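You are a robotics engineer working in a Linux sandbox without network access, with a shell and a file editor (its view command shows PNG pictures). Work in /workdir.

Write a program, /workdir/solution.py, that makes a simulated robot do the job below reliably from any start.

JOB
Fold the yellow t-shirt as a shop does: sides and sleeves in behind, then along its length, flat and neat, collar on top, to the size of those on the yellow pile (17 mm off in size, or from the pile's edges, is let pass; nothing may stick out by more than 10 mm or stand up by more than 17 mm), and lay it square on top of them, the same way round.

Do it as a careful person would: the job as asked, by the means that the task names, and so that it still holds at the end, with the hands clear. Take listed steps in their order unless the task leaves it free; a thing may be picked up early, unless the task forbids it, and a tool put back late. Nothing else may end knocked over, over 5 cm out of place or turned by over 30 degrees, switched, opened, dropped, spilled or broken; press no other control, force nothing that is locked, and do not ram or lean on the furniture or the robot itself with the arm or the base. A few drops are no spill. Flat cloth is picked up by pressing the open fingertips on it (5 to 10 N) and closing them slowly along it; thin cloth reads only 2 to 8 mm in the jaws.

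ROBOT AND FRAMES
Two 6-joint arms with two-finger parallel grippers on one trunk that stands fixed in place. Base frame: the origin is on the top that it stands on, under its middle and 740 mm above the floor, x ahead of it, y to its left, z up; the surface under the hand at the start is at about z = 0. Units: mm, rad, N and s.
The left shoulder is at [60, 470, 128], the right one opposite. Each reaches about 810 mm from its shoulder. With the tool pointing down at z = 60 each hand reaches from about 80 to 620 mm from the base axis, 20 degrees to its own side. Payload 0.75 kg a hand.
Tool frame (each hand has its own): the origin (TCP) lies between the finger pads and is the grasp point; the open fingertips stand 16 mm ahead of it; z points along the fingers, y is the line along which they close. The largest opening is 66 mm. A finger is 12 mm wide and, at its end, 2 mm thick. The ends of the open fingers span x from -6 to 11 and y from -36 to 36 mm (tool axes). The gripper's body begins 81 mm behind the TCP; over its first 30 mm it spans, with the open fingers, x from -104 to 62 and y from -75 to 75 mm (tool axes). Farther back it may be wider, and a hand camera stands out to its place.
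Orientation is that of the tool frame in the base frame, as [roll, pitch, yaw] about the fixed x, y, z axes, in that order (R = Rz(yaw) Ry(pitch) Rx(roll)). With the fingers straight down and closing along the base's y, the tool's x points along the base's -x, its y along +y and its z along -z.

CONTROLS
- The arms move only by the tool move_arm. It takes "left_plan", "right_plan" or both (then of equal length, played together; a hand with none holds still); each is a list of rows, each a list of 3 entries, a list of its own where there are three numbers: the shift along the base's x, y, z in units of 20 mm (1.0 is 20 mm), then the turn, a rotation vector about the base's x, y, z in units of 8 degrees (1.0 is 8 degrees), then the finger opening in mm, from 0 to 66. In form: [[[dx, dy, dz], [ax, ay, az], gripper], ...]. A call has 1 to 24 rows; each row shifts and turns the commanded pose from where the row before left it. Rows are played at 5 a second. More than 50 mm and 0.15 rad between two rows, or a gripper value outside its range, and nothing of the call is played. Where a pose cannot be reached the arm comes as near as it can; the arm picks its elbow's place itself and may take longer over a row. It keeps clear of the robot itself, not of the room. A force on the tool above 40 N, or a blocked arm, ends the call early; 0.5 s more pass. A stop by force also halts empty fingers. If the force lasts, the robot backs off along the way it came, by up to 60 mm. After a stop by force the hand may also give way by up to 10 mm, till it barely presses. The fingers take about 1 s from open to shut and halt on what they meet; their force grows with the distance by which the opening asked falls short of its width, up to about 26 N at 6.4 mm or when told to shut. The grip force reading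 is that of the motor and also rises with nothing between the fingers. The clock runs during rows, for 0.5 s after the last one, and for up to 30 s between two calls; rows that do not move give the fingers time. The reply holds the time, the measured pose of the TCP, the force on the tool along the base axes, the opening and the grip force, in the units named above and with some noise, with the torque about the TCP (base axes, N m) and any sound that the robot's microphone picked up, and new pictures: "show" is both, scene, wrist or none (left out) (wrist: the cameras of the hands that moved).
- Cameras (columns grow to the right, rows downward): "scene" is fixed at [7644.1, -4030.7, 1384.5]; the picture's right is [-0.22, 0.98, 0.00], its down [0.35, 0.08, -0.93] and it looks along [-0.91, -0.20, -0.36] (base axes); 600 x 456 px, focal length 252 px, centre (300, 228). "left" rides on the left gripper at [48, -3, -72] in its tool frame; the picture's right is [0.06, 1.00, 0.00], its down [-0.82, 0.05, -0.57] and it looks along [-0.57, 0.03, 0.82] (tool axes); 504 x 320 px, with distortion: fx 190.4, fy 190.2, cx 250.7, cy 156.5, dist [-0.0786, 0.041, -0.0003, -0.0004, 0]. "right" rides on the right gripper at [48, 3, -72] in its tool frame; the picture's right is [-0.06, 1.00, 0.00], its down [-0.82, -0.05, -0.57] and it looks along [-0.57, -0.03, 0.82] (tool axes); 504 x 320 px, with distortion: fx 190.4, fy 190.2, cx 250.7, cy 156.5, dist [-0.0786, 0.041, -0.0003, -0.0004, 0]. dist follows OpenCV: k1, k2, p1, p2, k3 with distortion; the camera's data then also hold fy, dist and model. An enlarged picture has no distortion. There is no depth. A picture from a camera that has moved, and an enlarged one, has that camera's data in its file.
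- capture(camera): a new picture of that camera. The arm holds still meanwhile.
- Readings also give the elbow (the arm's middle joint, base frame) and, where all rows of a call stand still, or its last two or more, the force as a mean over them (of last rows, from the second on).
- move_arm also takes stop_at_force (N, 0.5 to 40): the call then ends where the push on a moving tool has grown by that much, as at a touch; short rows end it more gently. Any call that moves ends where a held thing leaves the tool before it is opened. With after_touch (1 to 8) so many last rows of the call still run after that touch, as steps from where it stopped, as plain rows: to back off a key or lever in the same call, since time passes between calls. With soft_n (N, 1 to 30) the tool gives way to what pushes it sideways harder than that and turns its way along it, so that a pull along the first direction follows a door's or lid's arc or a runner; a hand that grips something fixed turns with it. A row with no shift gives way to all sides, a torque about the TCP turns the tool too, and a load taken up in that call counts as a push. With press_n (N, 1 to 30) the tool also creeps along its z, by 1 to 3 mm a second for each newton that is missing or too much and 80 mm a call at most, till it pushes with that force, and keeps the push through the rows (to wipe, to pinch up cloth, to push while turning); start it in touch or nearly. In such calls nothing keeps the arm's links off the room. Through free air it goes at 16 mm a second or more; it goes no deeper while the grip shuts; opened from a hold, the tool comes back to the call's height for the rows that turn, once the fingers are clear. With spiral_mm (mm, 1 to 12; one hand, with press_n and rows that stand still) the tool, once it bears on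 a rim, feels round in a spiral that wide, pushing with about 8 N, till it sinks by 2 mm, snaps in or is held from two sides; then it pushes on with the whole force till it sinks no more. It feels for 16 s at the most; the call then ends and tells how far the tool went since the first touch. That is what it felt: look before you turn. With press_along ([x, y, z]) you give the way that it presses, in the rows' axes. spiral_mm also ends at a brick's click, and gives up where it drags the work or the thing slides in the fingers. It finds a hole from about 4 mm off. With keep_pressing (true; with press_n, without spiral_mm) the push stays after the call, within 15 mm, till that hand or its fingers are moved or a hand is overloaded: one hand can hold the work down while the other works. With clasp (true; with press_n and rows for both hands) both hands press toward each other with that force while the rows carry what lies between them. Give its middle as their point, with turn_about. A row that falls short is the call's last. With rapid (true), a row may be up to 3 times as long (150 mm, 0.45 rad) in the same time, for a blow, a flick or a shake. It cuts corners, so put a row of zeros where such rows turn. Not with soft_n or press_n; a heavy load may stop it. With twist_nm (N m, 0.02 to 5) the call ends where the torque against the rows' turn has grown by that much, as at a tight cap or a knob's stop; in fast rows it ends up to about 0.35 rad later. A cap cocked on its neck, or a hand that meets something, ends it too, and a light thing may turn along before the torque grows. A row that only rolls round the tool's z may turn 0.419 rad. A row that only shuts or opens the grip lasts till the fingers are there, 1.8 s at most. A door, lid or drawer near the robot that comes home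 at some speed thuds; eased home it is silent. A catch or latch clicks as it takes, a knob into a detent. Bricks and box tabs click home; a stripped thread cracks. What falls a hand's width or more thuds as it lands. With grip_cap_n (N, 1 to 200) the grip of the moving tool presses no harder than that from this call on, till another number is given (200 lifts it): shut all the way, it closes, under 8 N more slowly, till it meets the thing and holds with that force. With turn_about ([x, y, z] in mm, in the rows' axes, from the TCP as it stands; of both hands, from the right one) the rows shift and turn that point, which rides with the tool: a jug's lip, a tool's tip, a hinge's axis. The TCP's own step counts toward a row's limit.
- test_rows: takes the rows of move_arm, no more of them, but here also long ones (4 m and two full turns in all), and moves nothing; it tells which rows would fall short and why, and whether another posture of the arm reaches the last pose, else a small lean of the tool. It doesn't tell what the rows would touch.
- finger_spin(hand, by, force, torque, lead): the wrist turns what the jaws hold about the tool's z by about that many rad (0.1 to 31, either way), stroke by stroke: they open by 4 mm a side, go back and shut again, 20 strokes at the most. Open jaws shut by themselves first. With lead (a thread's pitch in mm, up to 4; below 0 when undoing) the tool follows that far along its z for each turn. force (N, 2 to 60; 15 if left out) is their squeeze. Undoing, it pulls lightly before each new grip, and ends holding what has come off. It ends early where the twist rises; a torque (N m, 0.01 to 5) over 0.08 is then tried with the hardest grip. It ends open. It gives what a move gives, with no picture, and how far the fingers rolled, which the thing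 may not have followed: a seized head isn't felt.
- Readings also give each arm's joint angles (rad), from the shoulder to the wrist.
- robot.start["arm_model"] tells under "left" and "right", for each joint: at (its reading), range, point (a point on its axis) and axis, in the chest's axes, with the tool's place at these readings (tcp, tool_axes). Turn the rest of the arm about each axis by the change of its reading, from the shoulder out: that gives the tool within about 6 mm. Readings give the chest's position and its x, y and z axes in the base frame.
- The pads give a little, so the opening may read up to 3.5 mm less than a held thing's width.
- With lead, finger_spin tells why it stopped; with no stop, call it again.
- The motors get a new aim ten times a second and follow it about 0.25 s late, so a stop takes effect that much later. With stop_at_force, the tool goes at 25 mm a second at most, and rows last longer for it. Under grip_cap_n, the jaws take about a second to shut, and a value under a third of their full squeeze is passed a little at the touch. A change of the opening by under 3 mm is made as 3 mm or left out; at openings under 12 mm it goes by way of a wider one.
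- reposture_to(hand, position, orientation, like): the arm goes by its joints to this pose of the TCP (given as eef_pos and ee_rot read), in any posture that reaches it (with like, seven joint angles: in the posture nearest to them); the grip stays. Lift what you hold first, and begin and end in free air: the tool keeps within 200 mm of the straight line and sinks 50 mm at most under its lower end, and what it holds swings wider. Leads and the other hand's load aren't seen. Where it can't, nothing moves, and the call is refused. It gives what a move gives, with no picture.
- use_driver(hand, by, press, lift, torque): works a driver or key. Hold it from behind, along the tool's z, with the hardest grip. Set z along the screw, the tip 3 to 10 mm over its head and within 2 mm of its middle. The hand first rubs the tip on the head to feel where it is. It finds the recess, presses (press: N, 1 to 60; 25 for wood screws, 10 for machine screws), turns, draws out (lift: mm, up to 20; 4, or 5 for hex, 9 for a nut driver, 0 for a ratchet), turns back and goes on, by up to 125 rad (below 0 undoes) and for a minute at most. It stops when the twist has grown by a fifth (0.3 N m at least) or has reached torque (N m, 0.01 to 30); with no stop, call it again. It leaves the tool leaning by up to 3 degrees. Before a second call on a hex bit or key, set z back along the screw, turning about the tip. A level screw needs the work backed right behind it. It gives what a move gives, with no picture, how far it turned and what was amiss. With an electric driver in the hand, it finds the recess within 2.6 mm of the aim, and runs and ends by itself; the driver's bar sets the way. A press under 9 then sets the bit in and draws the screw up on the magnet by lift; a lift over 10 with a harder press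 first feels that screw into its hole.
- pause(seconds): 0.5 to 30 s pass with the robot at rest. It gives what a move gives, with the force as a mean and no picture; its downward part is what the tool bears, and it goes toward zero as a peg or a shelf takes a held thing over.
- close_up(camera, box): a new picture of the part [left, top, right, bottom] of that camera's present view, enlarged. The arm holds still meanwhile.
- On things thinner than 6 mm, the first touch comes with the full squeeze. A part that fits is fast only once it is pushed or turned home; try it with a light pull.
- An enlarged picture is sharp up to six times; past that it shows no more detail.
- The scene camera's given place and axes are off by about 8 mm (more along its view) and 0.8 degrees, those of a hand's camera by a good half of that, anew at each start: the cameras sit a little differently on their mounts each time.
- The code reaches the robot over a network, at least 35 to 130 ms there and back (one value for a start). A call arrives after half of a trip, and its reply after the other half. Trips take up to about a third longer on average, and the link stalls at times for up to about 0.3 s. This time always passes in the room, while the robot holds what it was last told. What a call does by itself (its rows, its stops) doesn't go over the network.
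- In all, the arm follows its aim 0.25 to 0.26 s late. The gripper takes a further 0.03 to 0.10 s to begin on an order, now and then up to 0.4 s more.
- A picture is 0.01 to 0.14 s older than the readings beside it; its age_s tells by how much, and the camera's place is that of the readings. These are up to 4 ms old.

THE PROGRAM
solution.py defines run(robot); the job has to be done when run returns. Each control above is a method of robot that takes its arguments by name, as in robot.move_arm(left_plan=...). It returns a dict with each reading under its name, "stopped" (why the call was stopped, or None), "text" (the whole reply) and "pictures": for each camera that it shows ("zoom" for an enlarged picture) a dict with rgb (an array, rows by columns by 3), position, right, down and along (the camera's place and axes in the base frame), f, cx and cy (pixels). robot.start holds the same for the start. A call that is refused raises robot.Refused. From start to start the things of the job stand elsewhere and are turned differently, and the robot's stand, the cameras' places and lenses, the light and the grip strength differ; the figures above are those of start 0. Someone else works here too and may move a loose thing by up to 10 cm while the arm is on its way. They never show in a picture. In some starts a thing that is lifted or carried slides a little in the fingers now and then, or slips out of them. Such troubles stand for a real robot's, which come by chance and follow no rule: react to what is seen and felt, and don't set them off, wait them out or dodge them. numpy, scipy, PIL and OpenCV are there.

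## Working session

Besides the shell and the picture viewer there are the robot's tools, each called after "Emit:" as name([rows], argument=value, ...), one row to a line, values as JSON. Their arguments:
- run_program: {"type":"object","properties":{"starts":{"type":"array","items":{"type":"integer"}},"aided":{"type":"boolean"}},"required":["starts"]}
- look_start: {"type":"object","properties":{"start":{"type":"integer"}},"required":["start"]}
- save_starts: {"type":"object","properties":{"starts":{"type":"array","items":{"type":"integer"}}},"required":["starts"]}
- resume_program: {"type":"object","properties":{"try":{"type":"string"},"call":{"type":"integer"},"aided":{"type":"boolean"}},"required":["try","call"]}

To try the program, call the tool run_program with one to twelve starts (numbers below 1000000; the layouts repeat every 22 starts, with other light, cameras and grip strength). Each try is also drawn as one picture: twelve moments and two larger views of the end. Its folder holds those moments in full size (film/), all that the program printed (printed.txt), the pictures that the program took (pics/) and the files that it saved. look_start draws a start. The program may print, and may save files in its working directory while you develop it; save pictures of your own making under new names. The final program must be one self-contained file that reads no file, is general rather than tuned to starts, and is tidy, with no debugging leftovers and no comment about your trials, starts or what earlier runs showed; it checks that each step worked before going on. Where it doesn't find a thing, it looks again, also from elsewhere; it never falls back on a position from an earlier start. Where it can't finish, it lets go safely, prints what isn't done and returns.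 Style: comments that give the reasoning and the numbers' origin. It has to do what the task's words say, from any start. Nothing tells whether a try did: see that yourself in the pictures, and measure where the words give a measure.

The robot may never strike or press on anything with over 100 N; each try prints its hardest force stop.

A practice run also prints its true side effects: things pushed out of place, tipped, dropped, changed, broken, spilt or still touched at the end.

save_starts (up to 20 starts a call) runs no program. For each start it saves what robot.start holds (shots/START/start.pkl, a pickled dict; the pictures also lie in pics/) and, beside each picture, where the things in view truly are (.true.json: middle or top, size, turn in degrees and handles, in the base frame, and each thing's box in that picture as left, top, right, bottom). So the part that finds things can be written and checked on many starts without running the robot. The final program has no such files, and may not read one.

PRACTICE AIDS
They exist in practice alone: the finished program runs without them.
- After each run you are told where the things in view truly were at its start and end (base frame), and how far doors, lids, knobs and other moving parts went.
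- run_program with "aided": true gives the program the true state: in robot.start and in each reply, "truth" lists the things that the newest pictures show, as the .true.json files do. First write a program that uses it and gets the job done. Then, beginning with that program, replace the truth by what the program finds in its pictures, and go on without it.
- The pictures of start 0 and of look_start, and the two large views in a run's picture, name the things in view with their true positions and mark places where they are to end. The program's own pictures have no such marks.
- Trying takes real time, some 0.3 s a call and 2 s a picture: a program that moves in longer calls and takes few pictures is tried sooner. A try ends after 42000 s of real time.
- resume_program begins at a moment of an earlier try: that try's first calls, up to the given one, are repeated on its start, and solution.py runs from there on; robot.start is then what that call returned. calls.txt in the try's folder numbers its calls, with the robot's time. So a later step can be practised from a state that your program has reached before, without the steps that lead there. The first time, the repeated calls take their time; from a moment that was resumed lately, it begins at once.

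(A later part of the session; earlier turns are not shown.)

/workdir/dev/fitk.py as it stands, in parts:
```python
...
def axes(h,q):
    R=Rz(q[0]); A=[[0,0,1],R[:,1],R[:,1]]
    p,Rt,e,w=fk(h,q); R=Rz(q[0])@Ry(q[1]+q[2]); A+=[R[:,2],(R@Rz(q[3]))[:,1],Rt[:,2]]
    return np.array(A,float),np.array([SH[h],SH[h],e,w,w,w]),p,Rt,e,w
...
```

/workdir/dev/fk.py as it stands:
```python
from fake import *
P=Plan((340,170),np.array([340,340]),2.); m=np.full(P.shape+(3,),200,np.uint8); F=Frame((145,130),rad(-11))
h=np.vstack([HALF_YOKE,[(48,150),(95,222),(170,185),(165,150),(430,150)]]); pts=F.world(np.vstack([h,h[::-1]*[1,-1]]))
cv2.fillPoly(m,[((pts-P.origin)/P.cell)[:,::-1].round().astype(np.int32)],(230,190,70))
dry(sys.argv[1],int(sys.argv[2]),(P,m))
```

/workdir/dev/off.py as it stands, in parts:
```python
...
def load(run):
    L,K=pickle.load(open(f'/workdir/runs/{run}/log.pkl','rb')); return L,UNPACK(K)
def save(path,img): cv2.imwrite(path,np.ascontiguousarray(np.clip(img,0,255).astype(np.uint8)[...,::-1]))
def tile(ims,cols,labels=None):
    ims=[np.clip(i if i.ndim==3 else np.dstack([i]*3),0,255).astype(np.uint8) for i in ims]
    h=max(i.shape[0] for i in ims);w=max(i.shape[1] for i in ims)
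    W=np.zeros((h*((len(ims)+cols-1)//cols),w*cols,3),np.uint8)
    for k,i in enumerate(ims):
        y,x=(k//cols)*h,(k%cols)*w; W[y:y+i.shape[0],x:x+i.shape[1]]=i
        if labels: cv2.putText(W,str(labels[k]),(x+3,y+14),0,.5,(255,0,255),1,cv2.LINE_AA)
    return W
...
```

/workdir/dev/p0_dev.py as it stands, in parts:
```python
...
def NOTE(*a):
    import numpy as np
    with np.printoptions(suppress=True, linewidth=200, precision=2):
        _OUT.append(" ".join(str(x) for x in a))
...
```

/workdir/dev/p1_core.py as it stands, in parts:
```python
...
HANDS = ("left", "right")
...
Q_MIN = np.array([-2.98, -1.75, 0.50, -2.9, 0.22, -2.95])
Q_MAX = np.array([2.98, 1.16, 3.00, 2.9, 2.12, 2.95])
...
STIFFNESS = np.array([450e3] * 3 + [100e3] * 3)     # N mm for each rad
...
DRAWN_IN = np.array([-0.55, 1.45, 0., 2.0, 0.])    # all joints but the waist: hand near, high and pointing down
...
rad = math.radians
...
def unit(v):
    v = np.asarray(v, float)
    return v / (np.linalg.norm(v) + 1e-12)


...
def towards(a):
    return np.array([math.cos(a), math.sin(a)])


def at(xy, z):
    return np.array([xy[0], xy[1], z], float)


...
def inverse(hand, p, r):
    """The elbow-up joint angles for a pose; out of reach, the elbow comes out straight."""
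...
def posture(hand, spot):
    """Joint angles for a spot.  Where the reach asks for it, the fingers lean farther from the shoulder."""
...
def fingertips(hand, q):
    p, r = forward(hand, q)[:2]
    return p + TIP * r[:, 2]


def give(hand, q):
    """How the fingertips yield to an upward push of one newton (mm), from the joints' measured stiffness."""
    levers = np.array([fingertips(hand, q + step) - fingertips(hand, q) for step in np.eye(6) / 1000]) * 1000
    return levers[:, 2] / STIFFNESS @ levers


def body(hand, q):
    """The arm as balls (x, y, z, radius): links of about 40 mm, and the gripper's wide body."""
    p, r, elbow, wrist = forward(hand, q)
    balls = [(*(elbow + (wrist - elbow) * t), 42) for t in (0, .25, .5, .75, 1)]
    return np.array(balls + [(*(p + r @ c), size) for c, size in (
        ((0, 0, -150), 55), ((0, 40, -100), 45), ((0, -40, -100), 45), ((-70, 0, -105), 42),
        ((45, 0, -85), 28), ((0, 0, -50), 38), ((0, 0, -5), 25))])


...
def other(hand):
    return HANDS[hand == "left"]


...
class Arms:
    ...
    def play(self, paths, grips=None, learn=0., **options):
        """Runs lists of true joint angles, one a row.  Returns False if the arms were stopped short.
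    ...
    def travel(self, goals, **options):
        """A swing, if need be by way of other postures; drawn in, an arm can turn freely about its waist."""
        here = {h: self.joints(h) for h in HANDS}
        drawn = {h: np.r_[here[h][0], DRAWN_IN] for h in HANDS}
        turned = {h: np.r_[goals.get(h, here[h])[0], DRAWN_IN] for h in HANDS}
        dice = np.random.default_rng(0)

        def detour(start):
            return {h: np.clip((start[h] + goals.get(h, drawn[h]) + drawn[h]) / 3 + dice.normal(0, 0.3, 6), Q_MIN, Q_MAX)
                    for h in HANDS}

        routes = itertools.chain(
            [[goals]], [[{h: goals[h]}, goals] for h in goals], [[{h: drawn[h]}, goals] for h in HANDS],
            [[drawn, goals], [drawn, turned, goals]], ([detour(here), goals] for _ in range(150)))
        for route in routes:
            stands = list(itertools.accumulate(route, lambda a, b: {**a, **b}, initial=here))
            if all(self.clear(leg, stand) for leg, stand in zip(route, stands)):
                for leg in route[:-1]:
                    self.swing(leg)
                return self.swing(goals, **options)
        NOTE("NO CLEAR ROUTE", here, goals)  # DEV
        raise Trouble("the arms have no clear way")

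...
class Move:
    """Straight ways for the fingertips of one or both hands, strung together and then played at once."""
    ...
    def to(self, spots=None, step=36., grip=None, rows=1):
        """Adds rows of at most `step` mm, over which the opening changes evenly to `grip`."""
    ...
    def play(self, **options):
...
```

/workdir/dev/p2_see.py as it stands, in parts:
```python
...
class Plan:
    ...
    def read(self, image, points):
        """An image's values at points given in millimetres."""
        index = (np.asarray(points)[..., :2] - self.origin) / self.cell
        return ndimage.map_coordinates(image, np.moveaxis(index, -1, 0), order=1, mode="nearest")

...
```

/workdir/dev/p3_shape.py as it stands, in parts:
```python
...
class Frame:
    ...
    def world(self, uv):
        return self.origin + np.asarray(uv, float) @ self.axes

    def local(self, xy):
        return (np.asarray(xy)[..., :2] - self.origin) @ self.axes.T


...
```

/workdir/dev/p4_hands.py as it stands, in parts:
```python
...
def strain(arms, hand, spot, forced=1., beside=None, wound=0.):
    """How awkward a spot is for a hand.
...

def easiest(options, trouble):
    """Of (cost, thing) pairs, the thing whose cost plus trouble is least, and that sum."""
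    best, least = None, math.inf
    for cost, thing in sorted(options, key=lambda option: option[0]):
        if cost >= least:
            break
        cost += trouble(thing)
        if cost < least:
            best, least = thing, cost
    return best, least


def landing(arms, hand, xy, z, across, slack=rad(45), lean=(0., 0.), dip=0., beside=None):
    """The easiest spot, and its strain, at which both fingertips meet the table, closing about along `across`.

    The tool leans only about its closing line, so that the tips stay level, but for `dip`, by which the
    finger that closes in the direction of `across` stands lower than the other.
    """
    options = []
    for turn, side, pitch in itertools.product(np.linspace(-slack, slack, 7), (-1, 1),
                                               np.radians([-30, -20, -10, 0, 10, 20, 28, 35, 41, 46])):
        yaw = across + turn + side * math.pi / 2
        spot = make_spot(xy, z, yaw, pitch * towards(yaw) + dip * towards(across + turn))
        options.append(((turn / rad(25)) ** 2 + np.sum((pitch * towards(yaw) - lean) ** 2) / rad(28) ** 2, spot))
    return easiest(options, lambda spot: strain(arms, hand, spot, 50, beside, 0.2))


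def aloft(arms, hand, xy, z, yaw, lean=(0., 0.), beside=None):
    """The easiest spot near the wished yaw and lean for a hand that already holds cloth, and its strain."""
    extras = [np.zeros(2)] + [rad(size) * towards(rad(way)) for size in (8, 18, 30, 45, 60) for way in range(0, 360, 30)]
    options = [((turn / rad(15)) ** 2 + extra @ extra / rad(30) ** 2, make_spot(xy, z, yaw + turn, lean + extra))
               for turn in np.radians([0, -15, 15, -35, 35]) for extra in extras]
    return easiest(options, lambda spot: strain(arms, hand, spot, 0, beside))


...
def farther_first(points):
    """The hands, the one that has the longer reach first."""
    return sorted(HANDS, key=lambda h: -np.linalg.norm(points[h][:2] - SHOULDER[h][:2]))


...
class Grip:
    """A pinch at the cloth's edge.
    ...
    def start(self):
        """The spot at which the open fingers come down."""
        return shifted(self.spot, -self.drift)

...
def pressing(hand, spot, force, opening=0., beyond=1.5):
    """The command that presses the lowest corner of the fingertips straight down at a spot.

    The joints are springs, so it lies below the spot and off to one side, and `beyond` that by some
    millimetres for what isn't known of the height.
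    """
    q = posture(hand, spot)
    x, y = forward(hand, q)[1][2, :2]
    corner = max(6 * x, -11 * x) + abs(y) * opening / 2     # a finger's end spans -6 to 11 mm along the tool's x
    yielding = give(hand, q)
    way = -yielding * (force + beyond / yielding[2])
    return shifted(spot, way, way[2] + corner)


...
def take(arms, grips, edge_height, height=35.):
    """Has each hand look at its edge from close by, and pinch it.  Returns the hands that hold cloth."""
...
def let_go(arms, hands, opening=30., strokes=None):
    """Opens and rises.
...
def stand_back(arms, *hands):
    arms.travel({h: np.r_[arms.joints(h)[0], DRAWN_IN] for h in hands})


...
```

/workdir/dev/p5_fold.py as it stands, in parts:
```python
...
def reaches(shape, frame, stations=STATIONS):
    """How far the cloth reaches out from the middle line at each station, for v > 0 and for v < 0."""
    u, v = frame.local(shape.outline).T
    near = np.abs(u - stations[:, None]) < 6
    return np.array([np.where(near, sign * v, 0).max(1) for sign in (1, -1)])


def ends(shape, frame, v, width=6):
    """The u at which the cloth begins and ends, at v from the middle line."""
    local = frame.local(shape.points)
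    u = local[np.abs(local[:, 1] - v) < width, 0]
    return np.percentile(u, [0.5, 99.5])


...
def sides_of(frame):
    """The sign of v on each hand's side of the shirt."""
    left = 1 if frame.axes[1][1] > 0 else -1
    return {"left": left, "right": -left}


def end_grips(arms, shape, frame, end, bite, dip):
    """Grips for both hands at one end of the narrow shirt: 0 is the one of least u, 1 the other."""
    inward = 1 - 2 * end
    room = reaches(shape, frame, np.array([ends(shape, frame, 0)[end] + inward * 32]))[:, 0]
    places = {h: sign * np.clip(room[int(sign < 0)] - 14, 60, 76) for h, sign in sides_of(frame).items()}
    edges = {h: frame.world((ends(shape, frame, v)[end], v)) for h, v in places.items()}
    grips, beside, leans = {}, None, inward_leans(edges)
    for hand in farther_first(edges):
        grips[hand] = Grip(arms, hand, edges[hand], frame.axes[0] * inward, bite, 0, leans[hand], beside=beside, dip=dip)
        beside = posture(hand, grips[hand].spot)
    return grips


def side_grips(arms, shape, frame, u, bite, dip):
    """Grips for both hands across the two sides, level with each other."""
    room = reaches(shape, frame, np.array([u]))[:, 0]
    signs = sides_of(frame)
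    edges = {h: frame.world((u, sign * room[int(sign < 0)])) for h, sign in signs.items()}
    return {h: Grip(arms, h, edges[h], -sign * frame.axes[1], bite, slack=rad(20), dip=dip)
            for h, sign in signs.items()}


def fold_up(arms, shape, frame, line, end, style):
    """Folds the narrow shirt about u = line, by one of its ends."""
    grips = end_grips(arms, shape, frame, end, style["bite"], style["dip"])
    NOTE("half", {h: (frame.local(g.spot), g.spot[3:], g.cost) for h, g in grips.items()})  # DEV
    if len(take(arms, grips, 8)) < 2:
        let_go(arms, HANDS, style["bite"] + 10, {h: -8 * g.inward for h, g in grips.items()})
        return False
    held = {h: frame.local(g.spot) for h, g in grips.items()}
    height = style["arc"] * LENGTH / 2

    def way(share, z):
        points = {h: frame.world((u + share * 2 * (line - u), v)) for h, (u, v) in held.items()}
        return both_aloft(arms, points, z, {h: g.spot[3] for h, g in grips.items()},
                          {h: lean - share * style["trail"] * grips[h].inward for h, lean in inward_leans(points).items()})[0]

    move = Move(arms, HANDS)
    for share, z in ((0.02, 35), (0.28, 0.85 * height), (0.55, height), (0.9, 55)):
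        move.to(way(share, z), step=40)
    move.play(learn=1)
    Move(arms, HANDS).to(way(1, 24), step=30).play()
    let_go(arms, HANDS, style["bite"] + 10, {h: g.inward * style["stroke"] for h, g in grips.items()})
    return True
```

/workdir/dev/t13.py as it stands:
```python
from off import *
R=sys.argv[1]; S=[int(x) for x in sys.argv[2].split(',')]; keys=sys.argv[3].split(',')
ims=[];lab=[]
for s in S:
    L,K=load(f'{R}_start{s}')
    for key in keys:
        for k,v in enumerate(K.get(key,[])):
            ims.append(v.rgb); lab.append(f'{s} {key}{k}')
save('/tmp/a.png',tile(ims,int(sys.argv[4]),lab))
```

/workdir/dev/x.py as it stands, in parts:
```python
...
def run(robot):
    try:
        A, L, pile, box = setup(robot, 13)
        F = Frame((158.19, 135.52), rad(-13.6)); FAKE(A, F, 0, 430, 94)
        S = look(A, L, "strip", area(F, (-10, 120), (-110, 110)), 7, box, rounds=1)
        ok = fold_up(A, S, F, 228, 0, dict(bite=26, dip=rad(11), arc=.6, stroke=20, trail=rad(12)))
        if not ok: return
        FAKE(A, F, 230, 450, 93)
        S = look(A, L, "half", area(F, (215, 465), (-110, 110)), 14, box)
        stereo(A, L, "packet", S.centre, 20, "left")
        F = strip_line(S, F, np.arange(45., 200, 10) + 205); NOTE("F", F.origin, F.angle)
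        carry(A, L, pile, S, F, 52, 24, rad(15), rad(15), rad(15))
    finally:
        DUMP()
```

```bash
cd /workdir/dev; cat > t25.py <<'E'
from off import *
for run,ns in (('019_start13',(11,14)),('020_start13',(12,15,16)),('018_start13',(278,309))):
    L,K=load(run)
    for n in ns:
        c,a,r=L[n-1]; print(run,n,r['stopped'])
        for h in HANDS:
            q=inverse(h,np.array(r[h+'_eef_pos']),Rotation.from_euler('xyz',r[h+'_ee_rot']).as_matrix()); t=fingertips(h,q)
            lev=np.array([fingertips(h,q+st)-t for st in np.eye(6)/1000])*1000; C=lev.T/STIFFNESS@lev
            print('  ',h,q,r[h+'_wrist_force'],r[h+'_wrist_torque'],r[h+'_grasp_force'],r[h+'_width'],'C',C.ravel())
L,K=load('020_start13'); print(L[14][2]['text']); print(np.array([np.r_[x[0],x[1],x[2]/20] for x in L[14][1]['left_plan']])*20)
E
python3 t25.py
```

```text
019_start13 11 None
   left [-0.86 -0.19  2.51 -0.62  0.55  1.4 ] [-4.1, 7.9, 1.6] [0.19, 0.28, -0.15] 0.1 42.1 C [ 0.74 -0.2   0.25 -0.2   0.39 -0.31  0.25 -0.31  0.42]
   right [ 1.44  0.46  1.51 -0.19  0.86  0.11] [0.3, 2.0, 5.9] [-0.32, 0.08, -0.08] 0.1 41.9 C [ 0.87 -0.1   0.09 -0.1   0.68  0.46  0.09  0.46  0.94]
019_start13 14 None
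   left [-0.8  -0.05  2.52 -0.92  0.47  1.78] [-9.1, 5.1, 12.2] [0.05, -0.3, 0.16] 22.4 0.0 C [ 0.84 -0.12  0.22 -0.12  0.35 -0.27  0.22 -0.27  0.38]
   right [ 1.41  0.52  1.59 -0.24  0.65  0.15] [-0.2, 11.4, 14.3] [-0.4, 0.14, -0.13] 27.8 3.2 C [ 0.79 -0.11  0.09 -0.11  0.74  0.56  0.09  0.56  0.96]
020_start13 12 None
   left [-0.93 -0.2   2.55 -0.65  0.42  1.4 ] [-3.5, 8.8, 2.8] [0.21, 0.3, -0.21] 0.0 42.1 C [ 0.71 -0.2   0.29 -0.2   0.38 -0.33  0.29 -0.33  0.45]
   right [ 1.48  0.51  1.48 -0.35  0.85  0.26] [0.2, 1.9, 5.2] [-0.36, 0.08, -0.13] 0.1 41.9 C [ 0.88 -0.15  0.09 -0.15  0.69  0.47  0.09  0.47  0.97]
020_start13 15 stopped in row 7 (left hand): the force on the tool passed its limit at 58 N (the readings are from after the stop); the commanded pose is now the measured one
   left [-0.91 -0.11  2.61 -1.    0.34  1.78] [7.0, -2.0, 0.1] [-0.02, 0.27, -0.16] 0.0 29.8 C [ 0.8  -0.12  0.22 -0.12  0.35 -0.29  0.22 -0.29  0.38]
   right [ 1.49  0.56  1.54 -0.4   0.71  0.33] [0.0, 1.5, 0.6] [0.07, 0.07, 0.04] 0.0 20.9 C [ 0.84 -0.17  0.07 -0.17  0.73  0.53  0.07  0.53  0.97]
020_start13 16 None
   left [-0.91 -0.11  2.6  -0.98  0.35  1.76] [-6.9, 6.4, 1.2] [0.0, -0.36, 0.18] 21.4 0.0 C [ 0.79 -0.13  0.23 -0.13  0.35 -0.29  0.23 -0.29  0.38]
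   right [ 1.49  0.56  1.54 -0.4   0.71  0.33] [0.6, 7.1, 4.2] [-0.4, -0.03, -0.13] 28.6 1.5 C [ 0.84 -0.17  0.07 -0.17  0.73  0.53  0.07  0.53  0.96]
018_start13 278 stopped in row 7 (left hand): the force on the tool passed its limit at 60 N (the readings are from after the stop); the commanded pose is now the measured one
   left [-0.84 -0.09  2.58 -0.97  0.44  1.79] [1.9, 1.1, 4.6] [0.08, 0.3, -0.24] 0.0 39.6 C [ 0.82 -0.13  0.2  -0.13  0.35 -0.28  0.2  -0.28  0.36]
   right [ 1.45  0.52  1.6  -0.28  0.65  0.22] [-0.3, -0.7, -0.9] [0.3, 0.08, 0.07] 0.1 28.3 C [ 0.8  -0.12  0.07 -0.12  0.74  0.56  0.07  0.56  0.95]
018_start13 309 stopped in row 6 (left hand): the force on the tool passed its limit at 62 N (the readings are from after the stop); the commanded pose is now the measured one
   left [-0.93 -0.17  2.67 -0.98  0.39  1.72] [0.4, 0.4, 4.0] [0.09, 0.25, -0.17] 0.1 39.2 C [ 0.77 -0.17  0.19 -0.17  0.36 -0.29  0.19 -0.29  0.34]
   right [ 1.48  0.53  1.59 -0.29  0.66  0.25] [-1.2, -5.7, 0.5] [0.33, 0.23, 0.06] 0.8 35.6 C [ 0.81 -0.12  0.06 -0.12  0.74  0.55  0.06  0.55  0.95]
time_s: 221.2
left_eef_pos: [194.6, 205.3, 21.8]
left_ee_rot: [2.974, 0.511, 1.311]
left_wrist_force: [7.0, -2.0, 0.1]
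left_wrist_torque: [-0.02, 0.27, -0.16]
left_width: 29.8
left_grasp_force: 0.0
left_joint angles: [0.909, -0.112, 0.0, 2.606, 0.997, 0.344, -1.78]
left_elbow: [75.8, 450.2, 432.9]
right_eef_pos: [154.2, 63.0, 19.3]
right_ee_rot: [-2.89, 0.377, -1.668]
right_wrist_force: [0.0, 1.5, 0.6]
right_wrist_torque: [0.07, 0.07, 0.04]
right_width: 20.9
right_grasp_force: 0.0
right_joint angles: [1.491, 0.559, 0.0, 1.541, -0.401, 0.71, 0.326]
right_elbow: [77.1, -261.0, 350.9]
left joints allow a turn about the tool's z of: [1.222, -4.887]
right joints allow a turn about the tool's z of: [2.618, -1.571]
chest position: [-0.0, -0.0, 127.9]
chest axes: [[1.0, -0.0001, 0.0], [0.0001, 1.0, 0.0], [0.0, 0.0, 1.0]]
head pan, tilt: [0.087, 1.152]
stops so far: 1, the hardest at 58 N
stopped in row 7 (left hand): the force on the tool passed its limit at 58 N (the readings are from after the stop); the commanded pose is now the measured one
[[ -2.28   7.42 -16.61   0.67   2.07   0.57  42.  ]
 [  0.46  -1.02 -11.75  -0.32   0.02  -0.04  42.  ]
 [ -4.1    4.8   -6.3   -0.2    0.02  -0.02  42.  ]
 [  0.     0.     0.     0.     0.     0.    42.  ]
 [  5.92  -6.79   4.    -2.09  -0.43  -0.67  35.  ]
 [  3.2   -0.8   -0.64  -0.06  -0.01  -0.    28.  ]
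 [  3.2   -0.8   -0.64  -0.06  -0.02  -0.    21.  ]
 [  3.2   -0.79  -0.64  -0.06  -0.02  -0.    14.  ]
 [  3.2   -0.79  -0.65  -0.05  -0.02  -0.     7.  ]
 [  3.2   -0.79  -0.65  -0.05  -0.02  -0.     0.  ]]
```

```bash
cd /workdir/dev; python3 - <<'E'
s=open('p1_core.py').read()
old=s[s.index("def give("):s.index("def body(")]
new='''def give(hand, q):
    """How the fingertips yield to a push, as a matrix in mm for each newton, from the joints' measured stiffness."""
    tip = fingertips(hand, q)
    levers = np.array([fingertips(hand, q + step) - tip for step in np.eye(6) / 1000]) * 1000
    return levers.T / STIFFNESS @ levers


'''
s=s.replace(old,new); open('p1_core.py','w').write(s)
s=open('p4_hands.py').read()
s=s.replace("yielding = give(hand, q)\n","yielding = give(hand, q)[2]\n")
s=s.replace('''def easiest(''','''def wedging(hand, spot, way):
    """How hard a fingertip is driven into the table for each newton that pushes it along that way.

    From about 0.8 on, friction holds it fast like a stick that is pushed ahead.
    """
    push = np.linalg.solve(give(hand, posture(hand, spot)), at(way, 0))
    return -push[2] / np.linalg.norm(push[:2])


def easiest(''')
s=s.replace('''/ rad(28) ** 2, spot))
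    return easiest(options, lambda spot: strain(arms, hand, spot, 50, beside, 0.2))''','''/ rad(28) ** 2, spot))

    def trouble(spot):
        way = towards(spot[3] + math.pi / 2)
        stuck = 30 * max(0., wedging(hand, spot, way * np.sign(way @ towards(across))) - 0.6) if dip else 0
        return strain(arms, hand, spot, 50, beside, 0.2) + stuck

    return easiest(options, trouble)''')
open('p4_hands.py','w').write(s)
E
cat states.py lib2.py e12.py > x.py; python3 fk.py x.py 13 | tail -3; ./build.sh x.py; grep -v '^#' /tmp/dry/log.txt | cut -c1-330 | head -4
```

```text
FAKE pole right [146.27  61.72  13.34] call 10
FAKE unreachable left [-1.12 -0.18  2.72 -2.99  0.09  3.12] [189.61 198.14  31.75] call 11
sim time 54.0
strip open 0.24 top 68.0 centre [195.0, 89.0, 24.0] [[177.0, 113.0, 1.0], [174.0, 88.0, 1.0], [235.0, 52.0, 1.0], [114.0, 73.0, 7.0]] [251.0, 112.0, 10.0] corners [[156.0, 204.0, 27.0], [76.0, 139.0, 12.0], [214.0, -17.0, 11.0], [309.0, 60.0, 1.0]]
half {'right': (array([ 31.52, -68.48]), array([1.33, 0.27, 0.29]), np.float64(0.2502669298628189)), 'left': (array([40.1 , 58.28]), array([-1.28,  0.39, -0.63]), np.float64(5.48480926477516))}
  edge right -8.0 74
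  edge left -19.0 74
```

Emit:
resume_program(try="018_start13", call=271, aided=true)

```text
start 13: the program ran to its end; ended at 226 s after 18 calls; force stops 0; side effects: none; picture: runs/021_start13/film.png
truly, at the start (base frame, mm): yellow t-shirt middle [195.0, 89.0, 24.0], its own corners (two of the hem, then the upper outer ends) [[177.0, 113.0, 1.0], [174.0, 88.0, 1.0], [235.0, 52.0, 1.0], [114.0, 73.0, 7.0]], the middle of its top edge [251.0, 112.0, 10.0], 24% lying open; tape roll middle [531.0, -497.0, 24.0], turned -90.0 degrees; folded yellow t-shirt middle [229.0, -265.0, 52.0], turned -118.0 degrees; folded yellow t-shirt middle [225.0, -260.0, 31.0], turned -117.0 degrees; folded yellow t-shirt middle [228.0, -268.0, 10.0], turned -120.0 degrees; forme leaflet middle [552.0, -788.0, 133.0], turned 0.0 degrees; card box middle [761.0, -476.0, 18.0], turned 98.0 degrees
truly, at the end (base frame, mm): yellow t-shirt middle [351.0, 85.0, 8.0], its own corners (two of the hem, then the upper outer ends) [[558.0, 56.0, 20.0], [540.0, -18.0, 17.0], [203.0, 62.0, 9.0], [267.0, 75.0, 14.0]], the middle of its top edge [166.0, 141.0, 2.0], 55% lying open; folded yellow t-shirt middle [229.0, -265.0, 52.0], turned -118.0 degrees; folded yellow t-shirt middle [225.0, -260.0, 31.0], turned -117.0 degrees; folded yellow t-shirt middle [228.0, -268.0, 10.0], turned -120.0 degrees
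```

```bash
cd /workdir/runs; cat 021*/log.txt | cut -c1-250
```

```text
#1 t=212.2 wall=4 rapid |l n=7 [134.6 234.7 383.3] e=[-5. -8. -7.] w=65.7 Fz=7.8 |r n=7 [238.2 -24.3 316.4] e=[-1. -1.  6.] w=65.9 Fz=12.3
strip open 0.53 top 34.0 centre [365.0, 86.0, 8.0] [[571.0, 63.0, 19.0], [554.0, -12.0, 16.0], [221.0, 58.0, 9.0], [282.0, 74.0, 14.0]] [176.0, 137.0, 2.0] corners [[213.0, 219.0, 6.0], [165.0, 40.0, 13.0], [552.0, -42.0, 12.0], [596.0, 118.0, 2.0]]
half {'right': (array([ 45.88, -68.48]), array([1.33, 0.27, 0.29]), np.float64(0.03426180081290182)), 'left': (array([52.69, 72.33]), array([ 1.6 ,  0.2 , -0.34]), np.float64(4.6767897187274565))}
#8 t=216.8 wall=11 rapid |l n=17 [187.3 224.1  87.1] e=[ 0. -3. -5.] w=65.7 Fz=0.7
#9 t=219.4 wall=13 rapid |l n=10 [186.8 224.9  86.3] e=[-0. -2. -6.] w=65.7 Fz=0.1 |r n=10 [162.5  59.1 106.2] e=[-4. -4.  6.] w=65.9 Fz=6.6
  edge right 2.0 74
  edge left 0.0 74
#12 t=221.1 wall=16  |l n=5 [206.5 192.   35. ] e=[ 0. -1.  0.] w=42.1 Fz=1.9 |r n=5 [167.6  56.8  39.4] e=[-1. -5.  4.] w=41.9 Fz=5.3
#15 t=223.9 wall=36  |l n=10 [225.  192.3   2.4] e=[ 2. -6.  5.] w=2.4 Fz=12.0 |r n=10 [179.8  60.3   2.9] e=[-8.  7.  8.] w=0.0 Fz=13.4
pinched {'right': ([179.8, 60.3, 2.9], 0.0), 'left': ([225.0, 192.3, 2.4], 2.4)}
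  slid right [-8.37  2.51]
  slid left [-0.9 -1.3]
#18 t=226.2 wall=54 rapid |l n=8 [196.8 199.1 101.6] e=[-1. -0. -2.] w=36.3 Fz=-7.5 |r n=8 [159.5  62.5  98.5] e=[-3.  3. -3.] w=36.3 Fz=-7.4
```

```bash
cd /workdir/dev; cat > t21.py <<'E'
from off import *
ims=[];lab=[]
for a in sys.argv[1].split(','):
    R,s,c0,c1=(a.split(':')+['0','9999'])[:4]
    L,K=load(f'{R}_start{s}')
    for what,c,v in K['peek']:
        if int(c0)<=c<=int(c1): ims.append(cv2.resize(v.rgb,None,fx=.75,fy=.75,interpolation=cv2.INTER_AREA)); lab.append(f'{R} {s} {what} {c} {v.hand}')
save('/tmp/a.png',tile(ims,4,lab))
E
python3 t21.py 020:13,021:13
```

```text
(no output)
```

View /tmp/a.png

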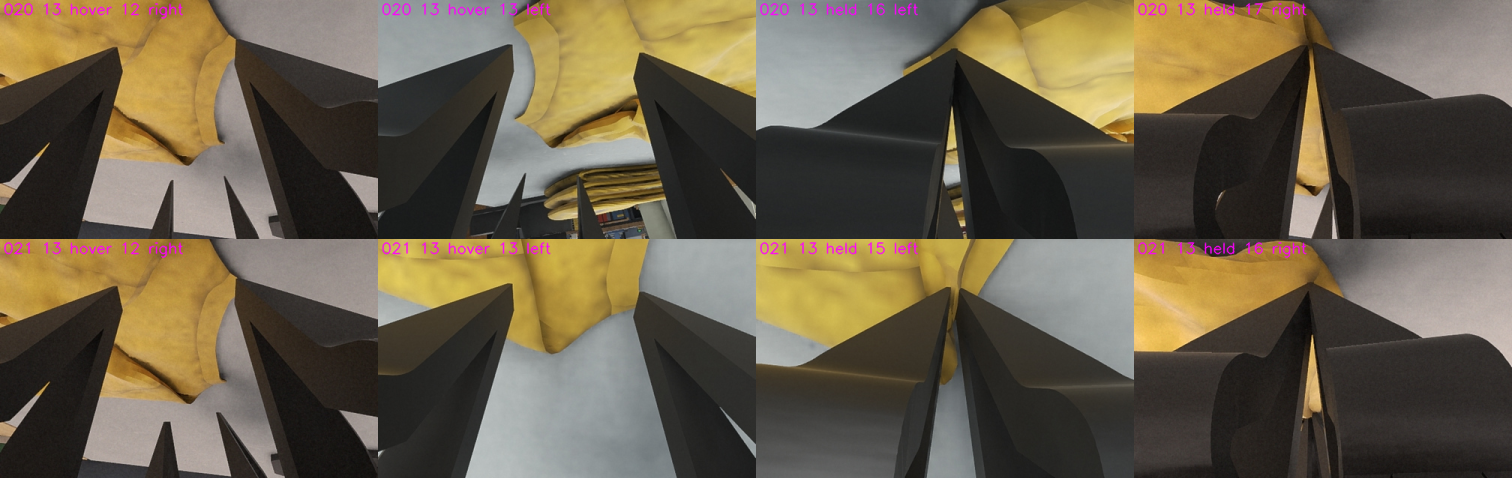

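```bash
cd /workdir/dev; python3 - <<'E'
s=open('p1_core.py').read()
old=s[s.index("        drawn = {h: np.r_[here[h][0], DRAWN_IN] for h in HANDS}"):s.index("            [[drawn, goals], [drawn, turned")]
new='''        free = [h for h in HANDS if h in goals or self.grip[h] > 0]     # a hand that holds cloth stays put
        drawn = {h: np.r_[here[h][0], DRAWN_IN] for h in free}
        turned = {h: np.r_[goals.get(h, here[h])[0], DRAWN_IN] for h in free}
        dice = np.random.default_rng(0)

        def detour(start):
            return {h: np.clip((start[h] + goals.get(h, drawn[h]) + drawn[h]) / 3 + dice.normal(0, 0.3, 6), Q_MIN, Q_MAX)
                    for h in free}

        routes = itertools.chain(
            [[goals]], [[{h: goals[h]}, goals] for h in goals], [[{h: drawn[h]}, goals] for h in free],
'''
s=s.replace(old,new); open('p1_core.py','w').write(s)
s=open('p5_fold.py').read()
old=s[s.index("def end_grips("):s.index("def side_grips(")]
new='''def take_shoulders(arms, shape, frame, style):
    """Has the hands pinch the narrow shirt's shoulders.  Returns their grips, or None if one has missed.

    Only upright fingers pinch surely, and the grippers are too bulky to stand upright side by side,
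    so the first one leans out of the way before the second one comes.
    """
    room = reaches(shape, frame, np.array([45.]))[:, 0]
    places = {h: sign * np.clip(room[int(sign < 0)] - 13, 62, 78) for h, sign in sides_of(frame).items()}
    edges = {h: frame.world((ends(shape, frame, v)[0], v)) for h, v in places.items()}
    grips, beside = {}, None
    for hand in farther_first(edges)[::-1]:
        grip = grips[hand] = Grip(arms, hand, edges[hand], frame.axes[0], style["bite"], beside=beside)
        NOTE("shoulder", hand, frame.local(grip.spot), grip.spot[3:], grip.cost)  # DEV
        if beside is None:
            stand_back(arms, other(hand))
        if not take(arms, {hand: grip}, 6):
            let_go(arms, grips, 30)
            return None
        if beside is None:
            spot = aloft(arms, hand, grip.spot, 14, grip.spot[3], rad(38) * unit(edges[other(hand)] - edges[hand]))[0]
            Move(arms, [hand]).to({hand: spot}).play()
            beside = posture(hand, spot)
    return grips


'''
s=s.replace(old,new)
old=s[s.index("    grips = end_grips(arms"):s.index("    held = {h: frame.local(g.spot) for h, g in grips.items()}")]
s=s.replace(old,'''    grips = take_shoulders(arms, shape, frame, style)
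    if not grips:
        return False
''')
open('p5_fold.py','w').write(s)
E
sed -i 's/dict(bite=26, dip=rad(11), arc/dict(bite=23, arc/' e12.py
cat states.py lib2.py e12.py > x.py; python3 fk.py x.py 13 | tail -5; ./build.sh x.py; grep -v '^#' /tmp/dry/log.txt | cut -c1-330 | head -12
```

```text
sim time 61.400000000000006
strip open 0.24 top 68.0 centre [195.0, 89.0, 24.0] [[177.0, 113.0, 1.0], [174.0, 88.0, 1.0], [235.0, 52.0, 1.0], [114.0, 73.0, 7.0]] [251.0, 112.0, 10.0] corners [[156.0, 204.0, 27.0], [76.0, 139.0, 12.0], [214.0, -17.0, 11.0], [309.0, 60.0, 1.0]]
shoulder left [34.92 64.77] [-1.81  0.1  -0.02] 0.16541741880219088
  edge left -12.0 74
pinched {'left': ([197.0, 190.8, 0.0], 4)}
  slid left [ 1.82 -2.43]
shoulder right [ 28.7  -72.88] [1.33 0.14 0.15] 0.1321315653584214
  edge right -10.0 74
pinched {'right': ([160.8, 60.1, 14.0], 4)}
  slid right [ 2.06 -0.3 ]
half open 0.24 top 68.0 centre [195.0, 89.0, 24.0] [[177.0, 113.0, 1.0], [174.0, 88.0, 1.0], [235.0, 52.0, 1.0], [114.0, 73.0, 7.0]] [251.0, 112.0, 10.0] corners [[156.0, 204.0, 27.0], [76.0, 139.0, 12.0], [214.0, -17.0, 11.0], [309.0, 60.0, 1.0]]
F [160.46 144.89] -0.2668529081643125
packet [237.38 -92.67] [451.89  92.76] [214.51 185.43]
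```

Emit:
resume_program(try="018_start13", call=271, aided=true)

```text
start 13: the program ran to its end; ended at 277 s after 77 calls; force stops 0; side effects: none; picture: runs/022_start13/film.png
truly, at the start (base frame, mm): yellow t-shirt middle [195.0, 89.0, 24.0], its own corners (two of the hem, then the upper outer ends) [[177.0, 113.0, 1.0], [174.0, 88.0, 1.0], [235.0, 52.0, 1.0], [114.0, 73.0, 7.0]], the middle of its top edge [251.0, 112.0, 10.0], 24% lying open; tape roll middle [531.0, -497.0, 24.0], turned -90.0 degrees; folded yellow t-shirt middle [229.0, -265.0, 52.0], turned -118.0 degrees; folded yellow t-shirt middle [225.0, -260.0, 31.0], turned -117.0 degrees; folded yellow t-shirt middle [228.0, -268.0, 10.0], turned -120.0 degrees; forme leaflet middle [552.0, -788.0, 133.0], turned 0.0 degrees; card box middle [761.0, -476.0, 18.0], turned 98.0 degrees
truly, at the end (base frame, mm): yellow t-shirt middle [229.0, -259.0, 75.0], its own corners (two of the hem, then the upper outer ends) [[338.0, -290.0, 75.0], [297.0, -353.0, 75.0], [238.0, -325.0, 87.0], [194.0, -256.0, 67.0]], the middle of its top edge [317.0, -304.0, 73.0], 29% lying open; folded yellow t-shirt middle [229.0, -265.0, 52.0], turned -118.0 degrees; folded yellow t-shirt middle [225.0, -260.0, 31.0], turned -117.0 degrees; folded yellow t-shirt middle [228.0, -268.0, 10.0], turned -120.0 degrees
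```

```bash
cd /workdir/runs; cat 022*/log.txt | grep -v '   way' | cut -c1-250
```

```text
#1 t=212.1 wall=4 rapid |l n=7 [134.9 234.6 383.2] e=[-5. -8. -7.] w=65.7 Fz=7.7 |r n=7 [238.1 -24.3 316.3] e=[-1. -1.  6.] w=65.9 Fz=13.0
strip open 0.53 top 34.0 centre [365.0, 86.0, 8.0] [[571.0, 63.0, 19.0], [554.0, -12.0, 16.0], [221.0, 58.0, 9.0], [282.0, 74.0, 14.0]] [176.0, 137.0, 2.0] corners [[213.0, 219.0, 6.0], [165.0, 40.0, 13.0], [552.0, -42.0, 12.0], [596.0, 118.0, 2.0]]
shoulder left [49.3  81.94] [-1.81  0.14  0.15] 0.2874788288220741
#8 t=214.8 wall=10 rapid |r n=8 [ 146.5 -309.5  403.3] e=[-1.  3. 11.] w=65.9 Fz=10.3
#9 t=216.8 wall=13 rapid |l n=7 [190.1 188.8  95. ] e=[-3. -5. -3.] w=65.7 Fz=6.6
  edge left 2.0 74
#11 t=218.5 wall=16  |l n=5 [210.  208.9  32.6] e=[ 1.  1. -2.] w=39.1 Fz=5.8
#13 t=221.3 wall=34  |l n=11 [226.9 199.3   2.8] e=[ 2. -6.  6.] w=6.3 Fz=14.0
pinched {'left': ([226.9, 199.3, 2.8], 6.3)}
  slid left [ 0.1  -3.87]
#14 t=223.5 wall=54  |l n=8 [226.9 199.   13.7] e=[ 0. -0. -0.] w=2.7 Fz=5.2
shoulder right [ 44.16 -72.88] [1.33 0.14 0.15] 0.1303981065266114
#15 t=225.3 wall=72 rapid |r n=6 [159.3  55.6 108.4] e=[-7. -3.  8.] w=65.9 Fz=-1.7
  edge right 6.0 74
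#17 t=227.0 wall=90  |r n=5 [171.4  52.   37.9] e=[ 0. -5.  3.] w=39.5 Fz=5.5
#19 t=229.8 wall=124  |r n=11 [186.   51.8   1.9] e=[-2.  3.  8.] w=2.9 Fz=1.8
pinched {'right': ([186.0, 51.8, 1.9], 2.9)}
  slid right [-3.33 -1.22]
#20 t=233.2 wall=157  |l n=13 [536.4 122.8  52.6] e=[ 1. -2. -2.] w=2.7 Fz=-0.8 |r n=13 [503.4 -26.9  54.4] e=[ 0. -2. -1.] w=2.9 Fz=-2.5
#21 t=234.2 wall=168  |l n=2 [569.3 118.3  26.5] e=[-0.  2.  3.] w=2.7 Fz=4.5 |r n=2 [535.5 -32.6  24. ] e=[-3.  1.  0.] w=2.9 Fz=4.8
#24 t=237.0 wall=195  |l n=10 [607.2 107.8 124.4] e=[ 2. -0. -9.] w=33.0 Fz=-7.0 |r n=10 [575.1 -39.9 127.3] e=[ 1.  2. -7.] w=33.5 Fz=1.0
#25 t=239.2 wall=197 rapid |l n=8 [230.3 388.1 397.9] e=[ 5. -7.  6.] w=33.0 Fz=8.0 |r n=8 [ 221.4 -364.4  399.5] e=[ 7. 12.  8.] w=33.5 Fz=9.6
#26 t=241.4 wall=199 rapid |l n=8 [366.2 171.3 392.9] e=[ 3. -6.  3.] w=65.9 Fz=-12.1 |r n=8 [447.2 -89.7 231.3] e=[-0.  3.  1.] w=65.9 Fz=-9.7
#32 t=243.3 wall=202 rapid |l n=4 [469.5 214.3 310.4] e=[ 2. -0.  0.] w=65.9 Fz=6.3 |r n=4 [242.6 -17.2 307.8] e=[ 3.  7. -3.] w=65.9 Fz=0.1
half open 0.29 top 41.0 centre [487.0, 64.0, 14.0] [[596.0, 60.0, 14.0], [574.0, -18.0, 16.0], [519.0, -3.0, 23.0], [451.0, 59.0, 5.0]] [581.0, 41.0, 13.0] corners [[426.0, 181.0, 25.0], [382.0, -23.0, 15.0], [572.0, -49.0, 10.0], [618.0, 114.0, 12.0
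#39 t=246.1 wall=207 rapid |r n=8 [ 149.1 -304.6  394.2] e=[1. 8. 2.] w=65.9 Fz=10.0
#40 t=247.3 wall=208 rapid |l n=3 [367.4 174.8 395.8] e=[ 5. -3.  5.] w=65.9 Fz=-8.1
#44 t=248.8 wall=211  |l n=3 [296.9 167.9 390.4] e=[ 4. -4.  0.] w=65.9 Fz=16.2
F [160.22 143.9 ] -0.2490570460238039
packet [ 244.04 -105.04] [452.95 106.83] [208.91 211.86]
carry {'left': (array([406.02,  72.1 ]), array([-0.25,  0.1 , -0.3 ]), np.float64(0.1765044779159896)), 'right': (array([406. , -69.1]), array([-0.13,  0.21,  0.24]), np.float64(0.5153689528251909))}
#48 t=251.2 wall=215 rapid |l n=7 [562.8 164.2  96.2] e=[-3.  3.  1.] w=65.9 Fz=-0.3 |r n=7 [514.6 -63.9  95.4] e=[1. 1. 0.] w=65.9 Fz=-2.7
  edge left 0.0 74
  edge right -1.0 74
#51 t=252.9 wall=218  |l n=5 [579.6 131.7  48.9] e=[ 3. -1. -1.] w=39.5 Fz=-0.9 |r n=5 [530.6 -38.9  51.8] e=[-3.  4.  2.] w=40.3 Fz=-3.3
#54 t=255.9 wall=249  |l n=11 [573.3 119.1   7. ] e=[ 5.  2. 16.] w=8.3 Fz=6.8 |r n=11 [539.6 -26.4   5.9] e=[ 6.  1. 16.] w=4.3 Fz=8.9
pinched {'left': ([573.3, 119.1, 7.0], 8.3), 'right': ([539.6, -26.4, 5.9], 4.3)}
  slid left [1.66 4.92]
  slid right [ 3.32 -1.79]
#55 t=261.0 wall=315  |l n=22 [ 163.2 -146.   260.5] e=[-2. -3.  2.] w=6.3 Fz=-9.6 |r n=22 [  98.7 -274.7  262.8] e=[1. 2. 4.] w=4.1 Fz=5.4
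hang [[194.0, -210.0, 259.0], [147.0, -275.0, 268.0], [99.0, -245.0, 234.0], [115.0, -217.0, 155.0]] [179.0, -233.0, 252.0] [116.0, -203.0, 195.0] [6.3, 4.1]
#58 t=263.6 wall=355  |l n=9 [ 297.6 -210.5  104.2] e=[-1.  3. -8.] w=6.3 Fz=-0.1 |r n=9 [ 230.6 -350.   112.9] e=[-1. -3.  1.] w=4.1 Fz=6.4
#61 t=265.8 wall=393  |l n=5 [ 318.2 -222.4   76.5] e=[1. 1. 3.] w=6.3 Fz=0.4 |r n=5 [ 250.3 -357.    72.1] e=[ 1. -0. -1.] w=4.1 Fz=4.7
#66 t=268.5 wall=428  |l n=9 [ 335.3 -203.6  190.6] e=[ 3. -3.  0.] w=36.3 Fz=3.6 |r n=9 [ 241.8 -385.4  184.8] e=[ 4. -1. -3.] w=35.6 Fz=-7.3
#67 t=271.0 wall=430 rapid |l n=9 [149.3 307.6 404.4] e=[ 8. -0. 12.] w=36.3 Fz=8.8 |r n=9 [ 245.6 -451.2  391. ] e=[ 6.  0. -1.] w=35.6 Fz=-13.1
#68 t=271.8 wall=431  |l n=1 [147.  306.5 403.4] e=[ 6. -1. 11.] w=36.3 Fz=11.3
#69 t=274.8 wall=434 rapid |r n=12 [ 155.5 -310.6  387.8] e=[ 3.  4. -3.] w=65.7 Fz=11.9
#72 t=275.9 wall=436 rapid |r n=2 [ 176.9 -373.4  387.2] e=[ 4.  8. -3.] w=65.7 Fz=11.5
#75 t=277.3 wall=439 rapid |r n=3 [ 135.2 -241.2  386.9] e=[ 3.  6. -4.] w=65.7 Fz=-10.4
on pile [-116.67  106.59 -102.28  118.64]
pile top 100.0 local [[-87.0, 107.0], [-87.0, -106.0], [105.0, -79.0], [108.0, 81.0]] own [[108.0, 29.0], [101.0, -46.0], [36.0, -49.0], [-35.0, -8.0]] neck [96.01  6.88] centre [-2.82  5.3 ]
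```

```bash
cd /workdir/dev; python3 t22.py 022 13:packet+pile 4; cp /tmp/a.png /tmp/b.png; python3 t13.py 022 13 hang,low,down 3; python3 -c "
from PIL import Image
a=Image.open('/tmp/a.png');b=Image.open('/tmp/b.png');c=Image.new('RGB',(max(a.width,b.width),a.height+b.height));c.paste(b,(0,0));c.paste(a,(0,b.height));c.save('/tmp/a.png');print(c.size)"
```

```text
(1512, 1016)
```

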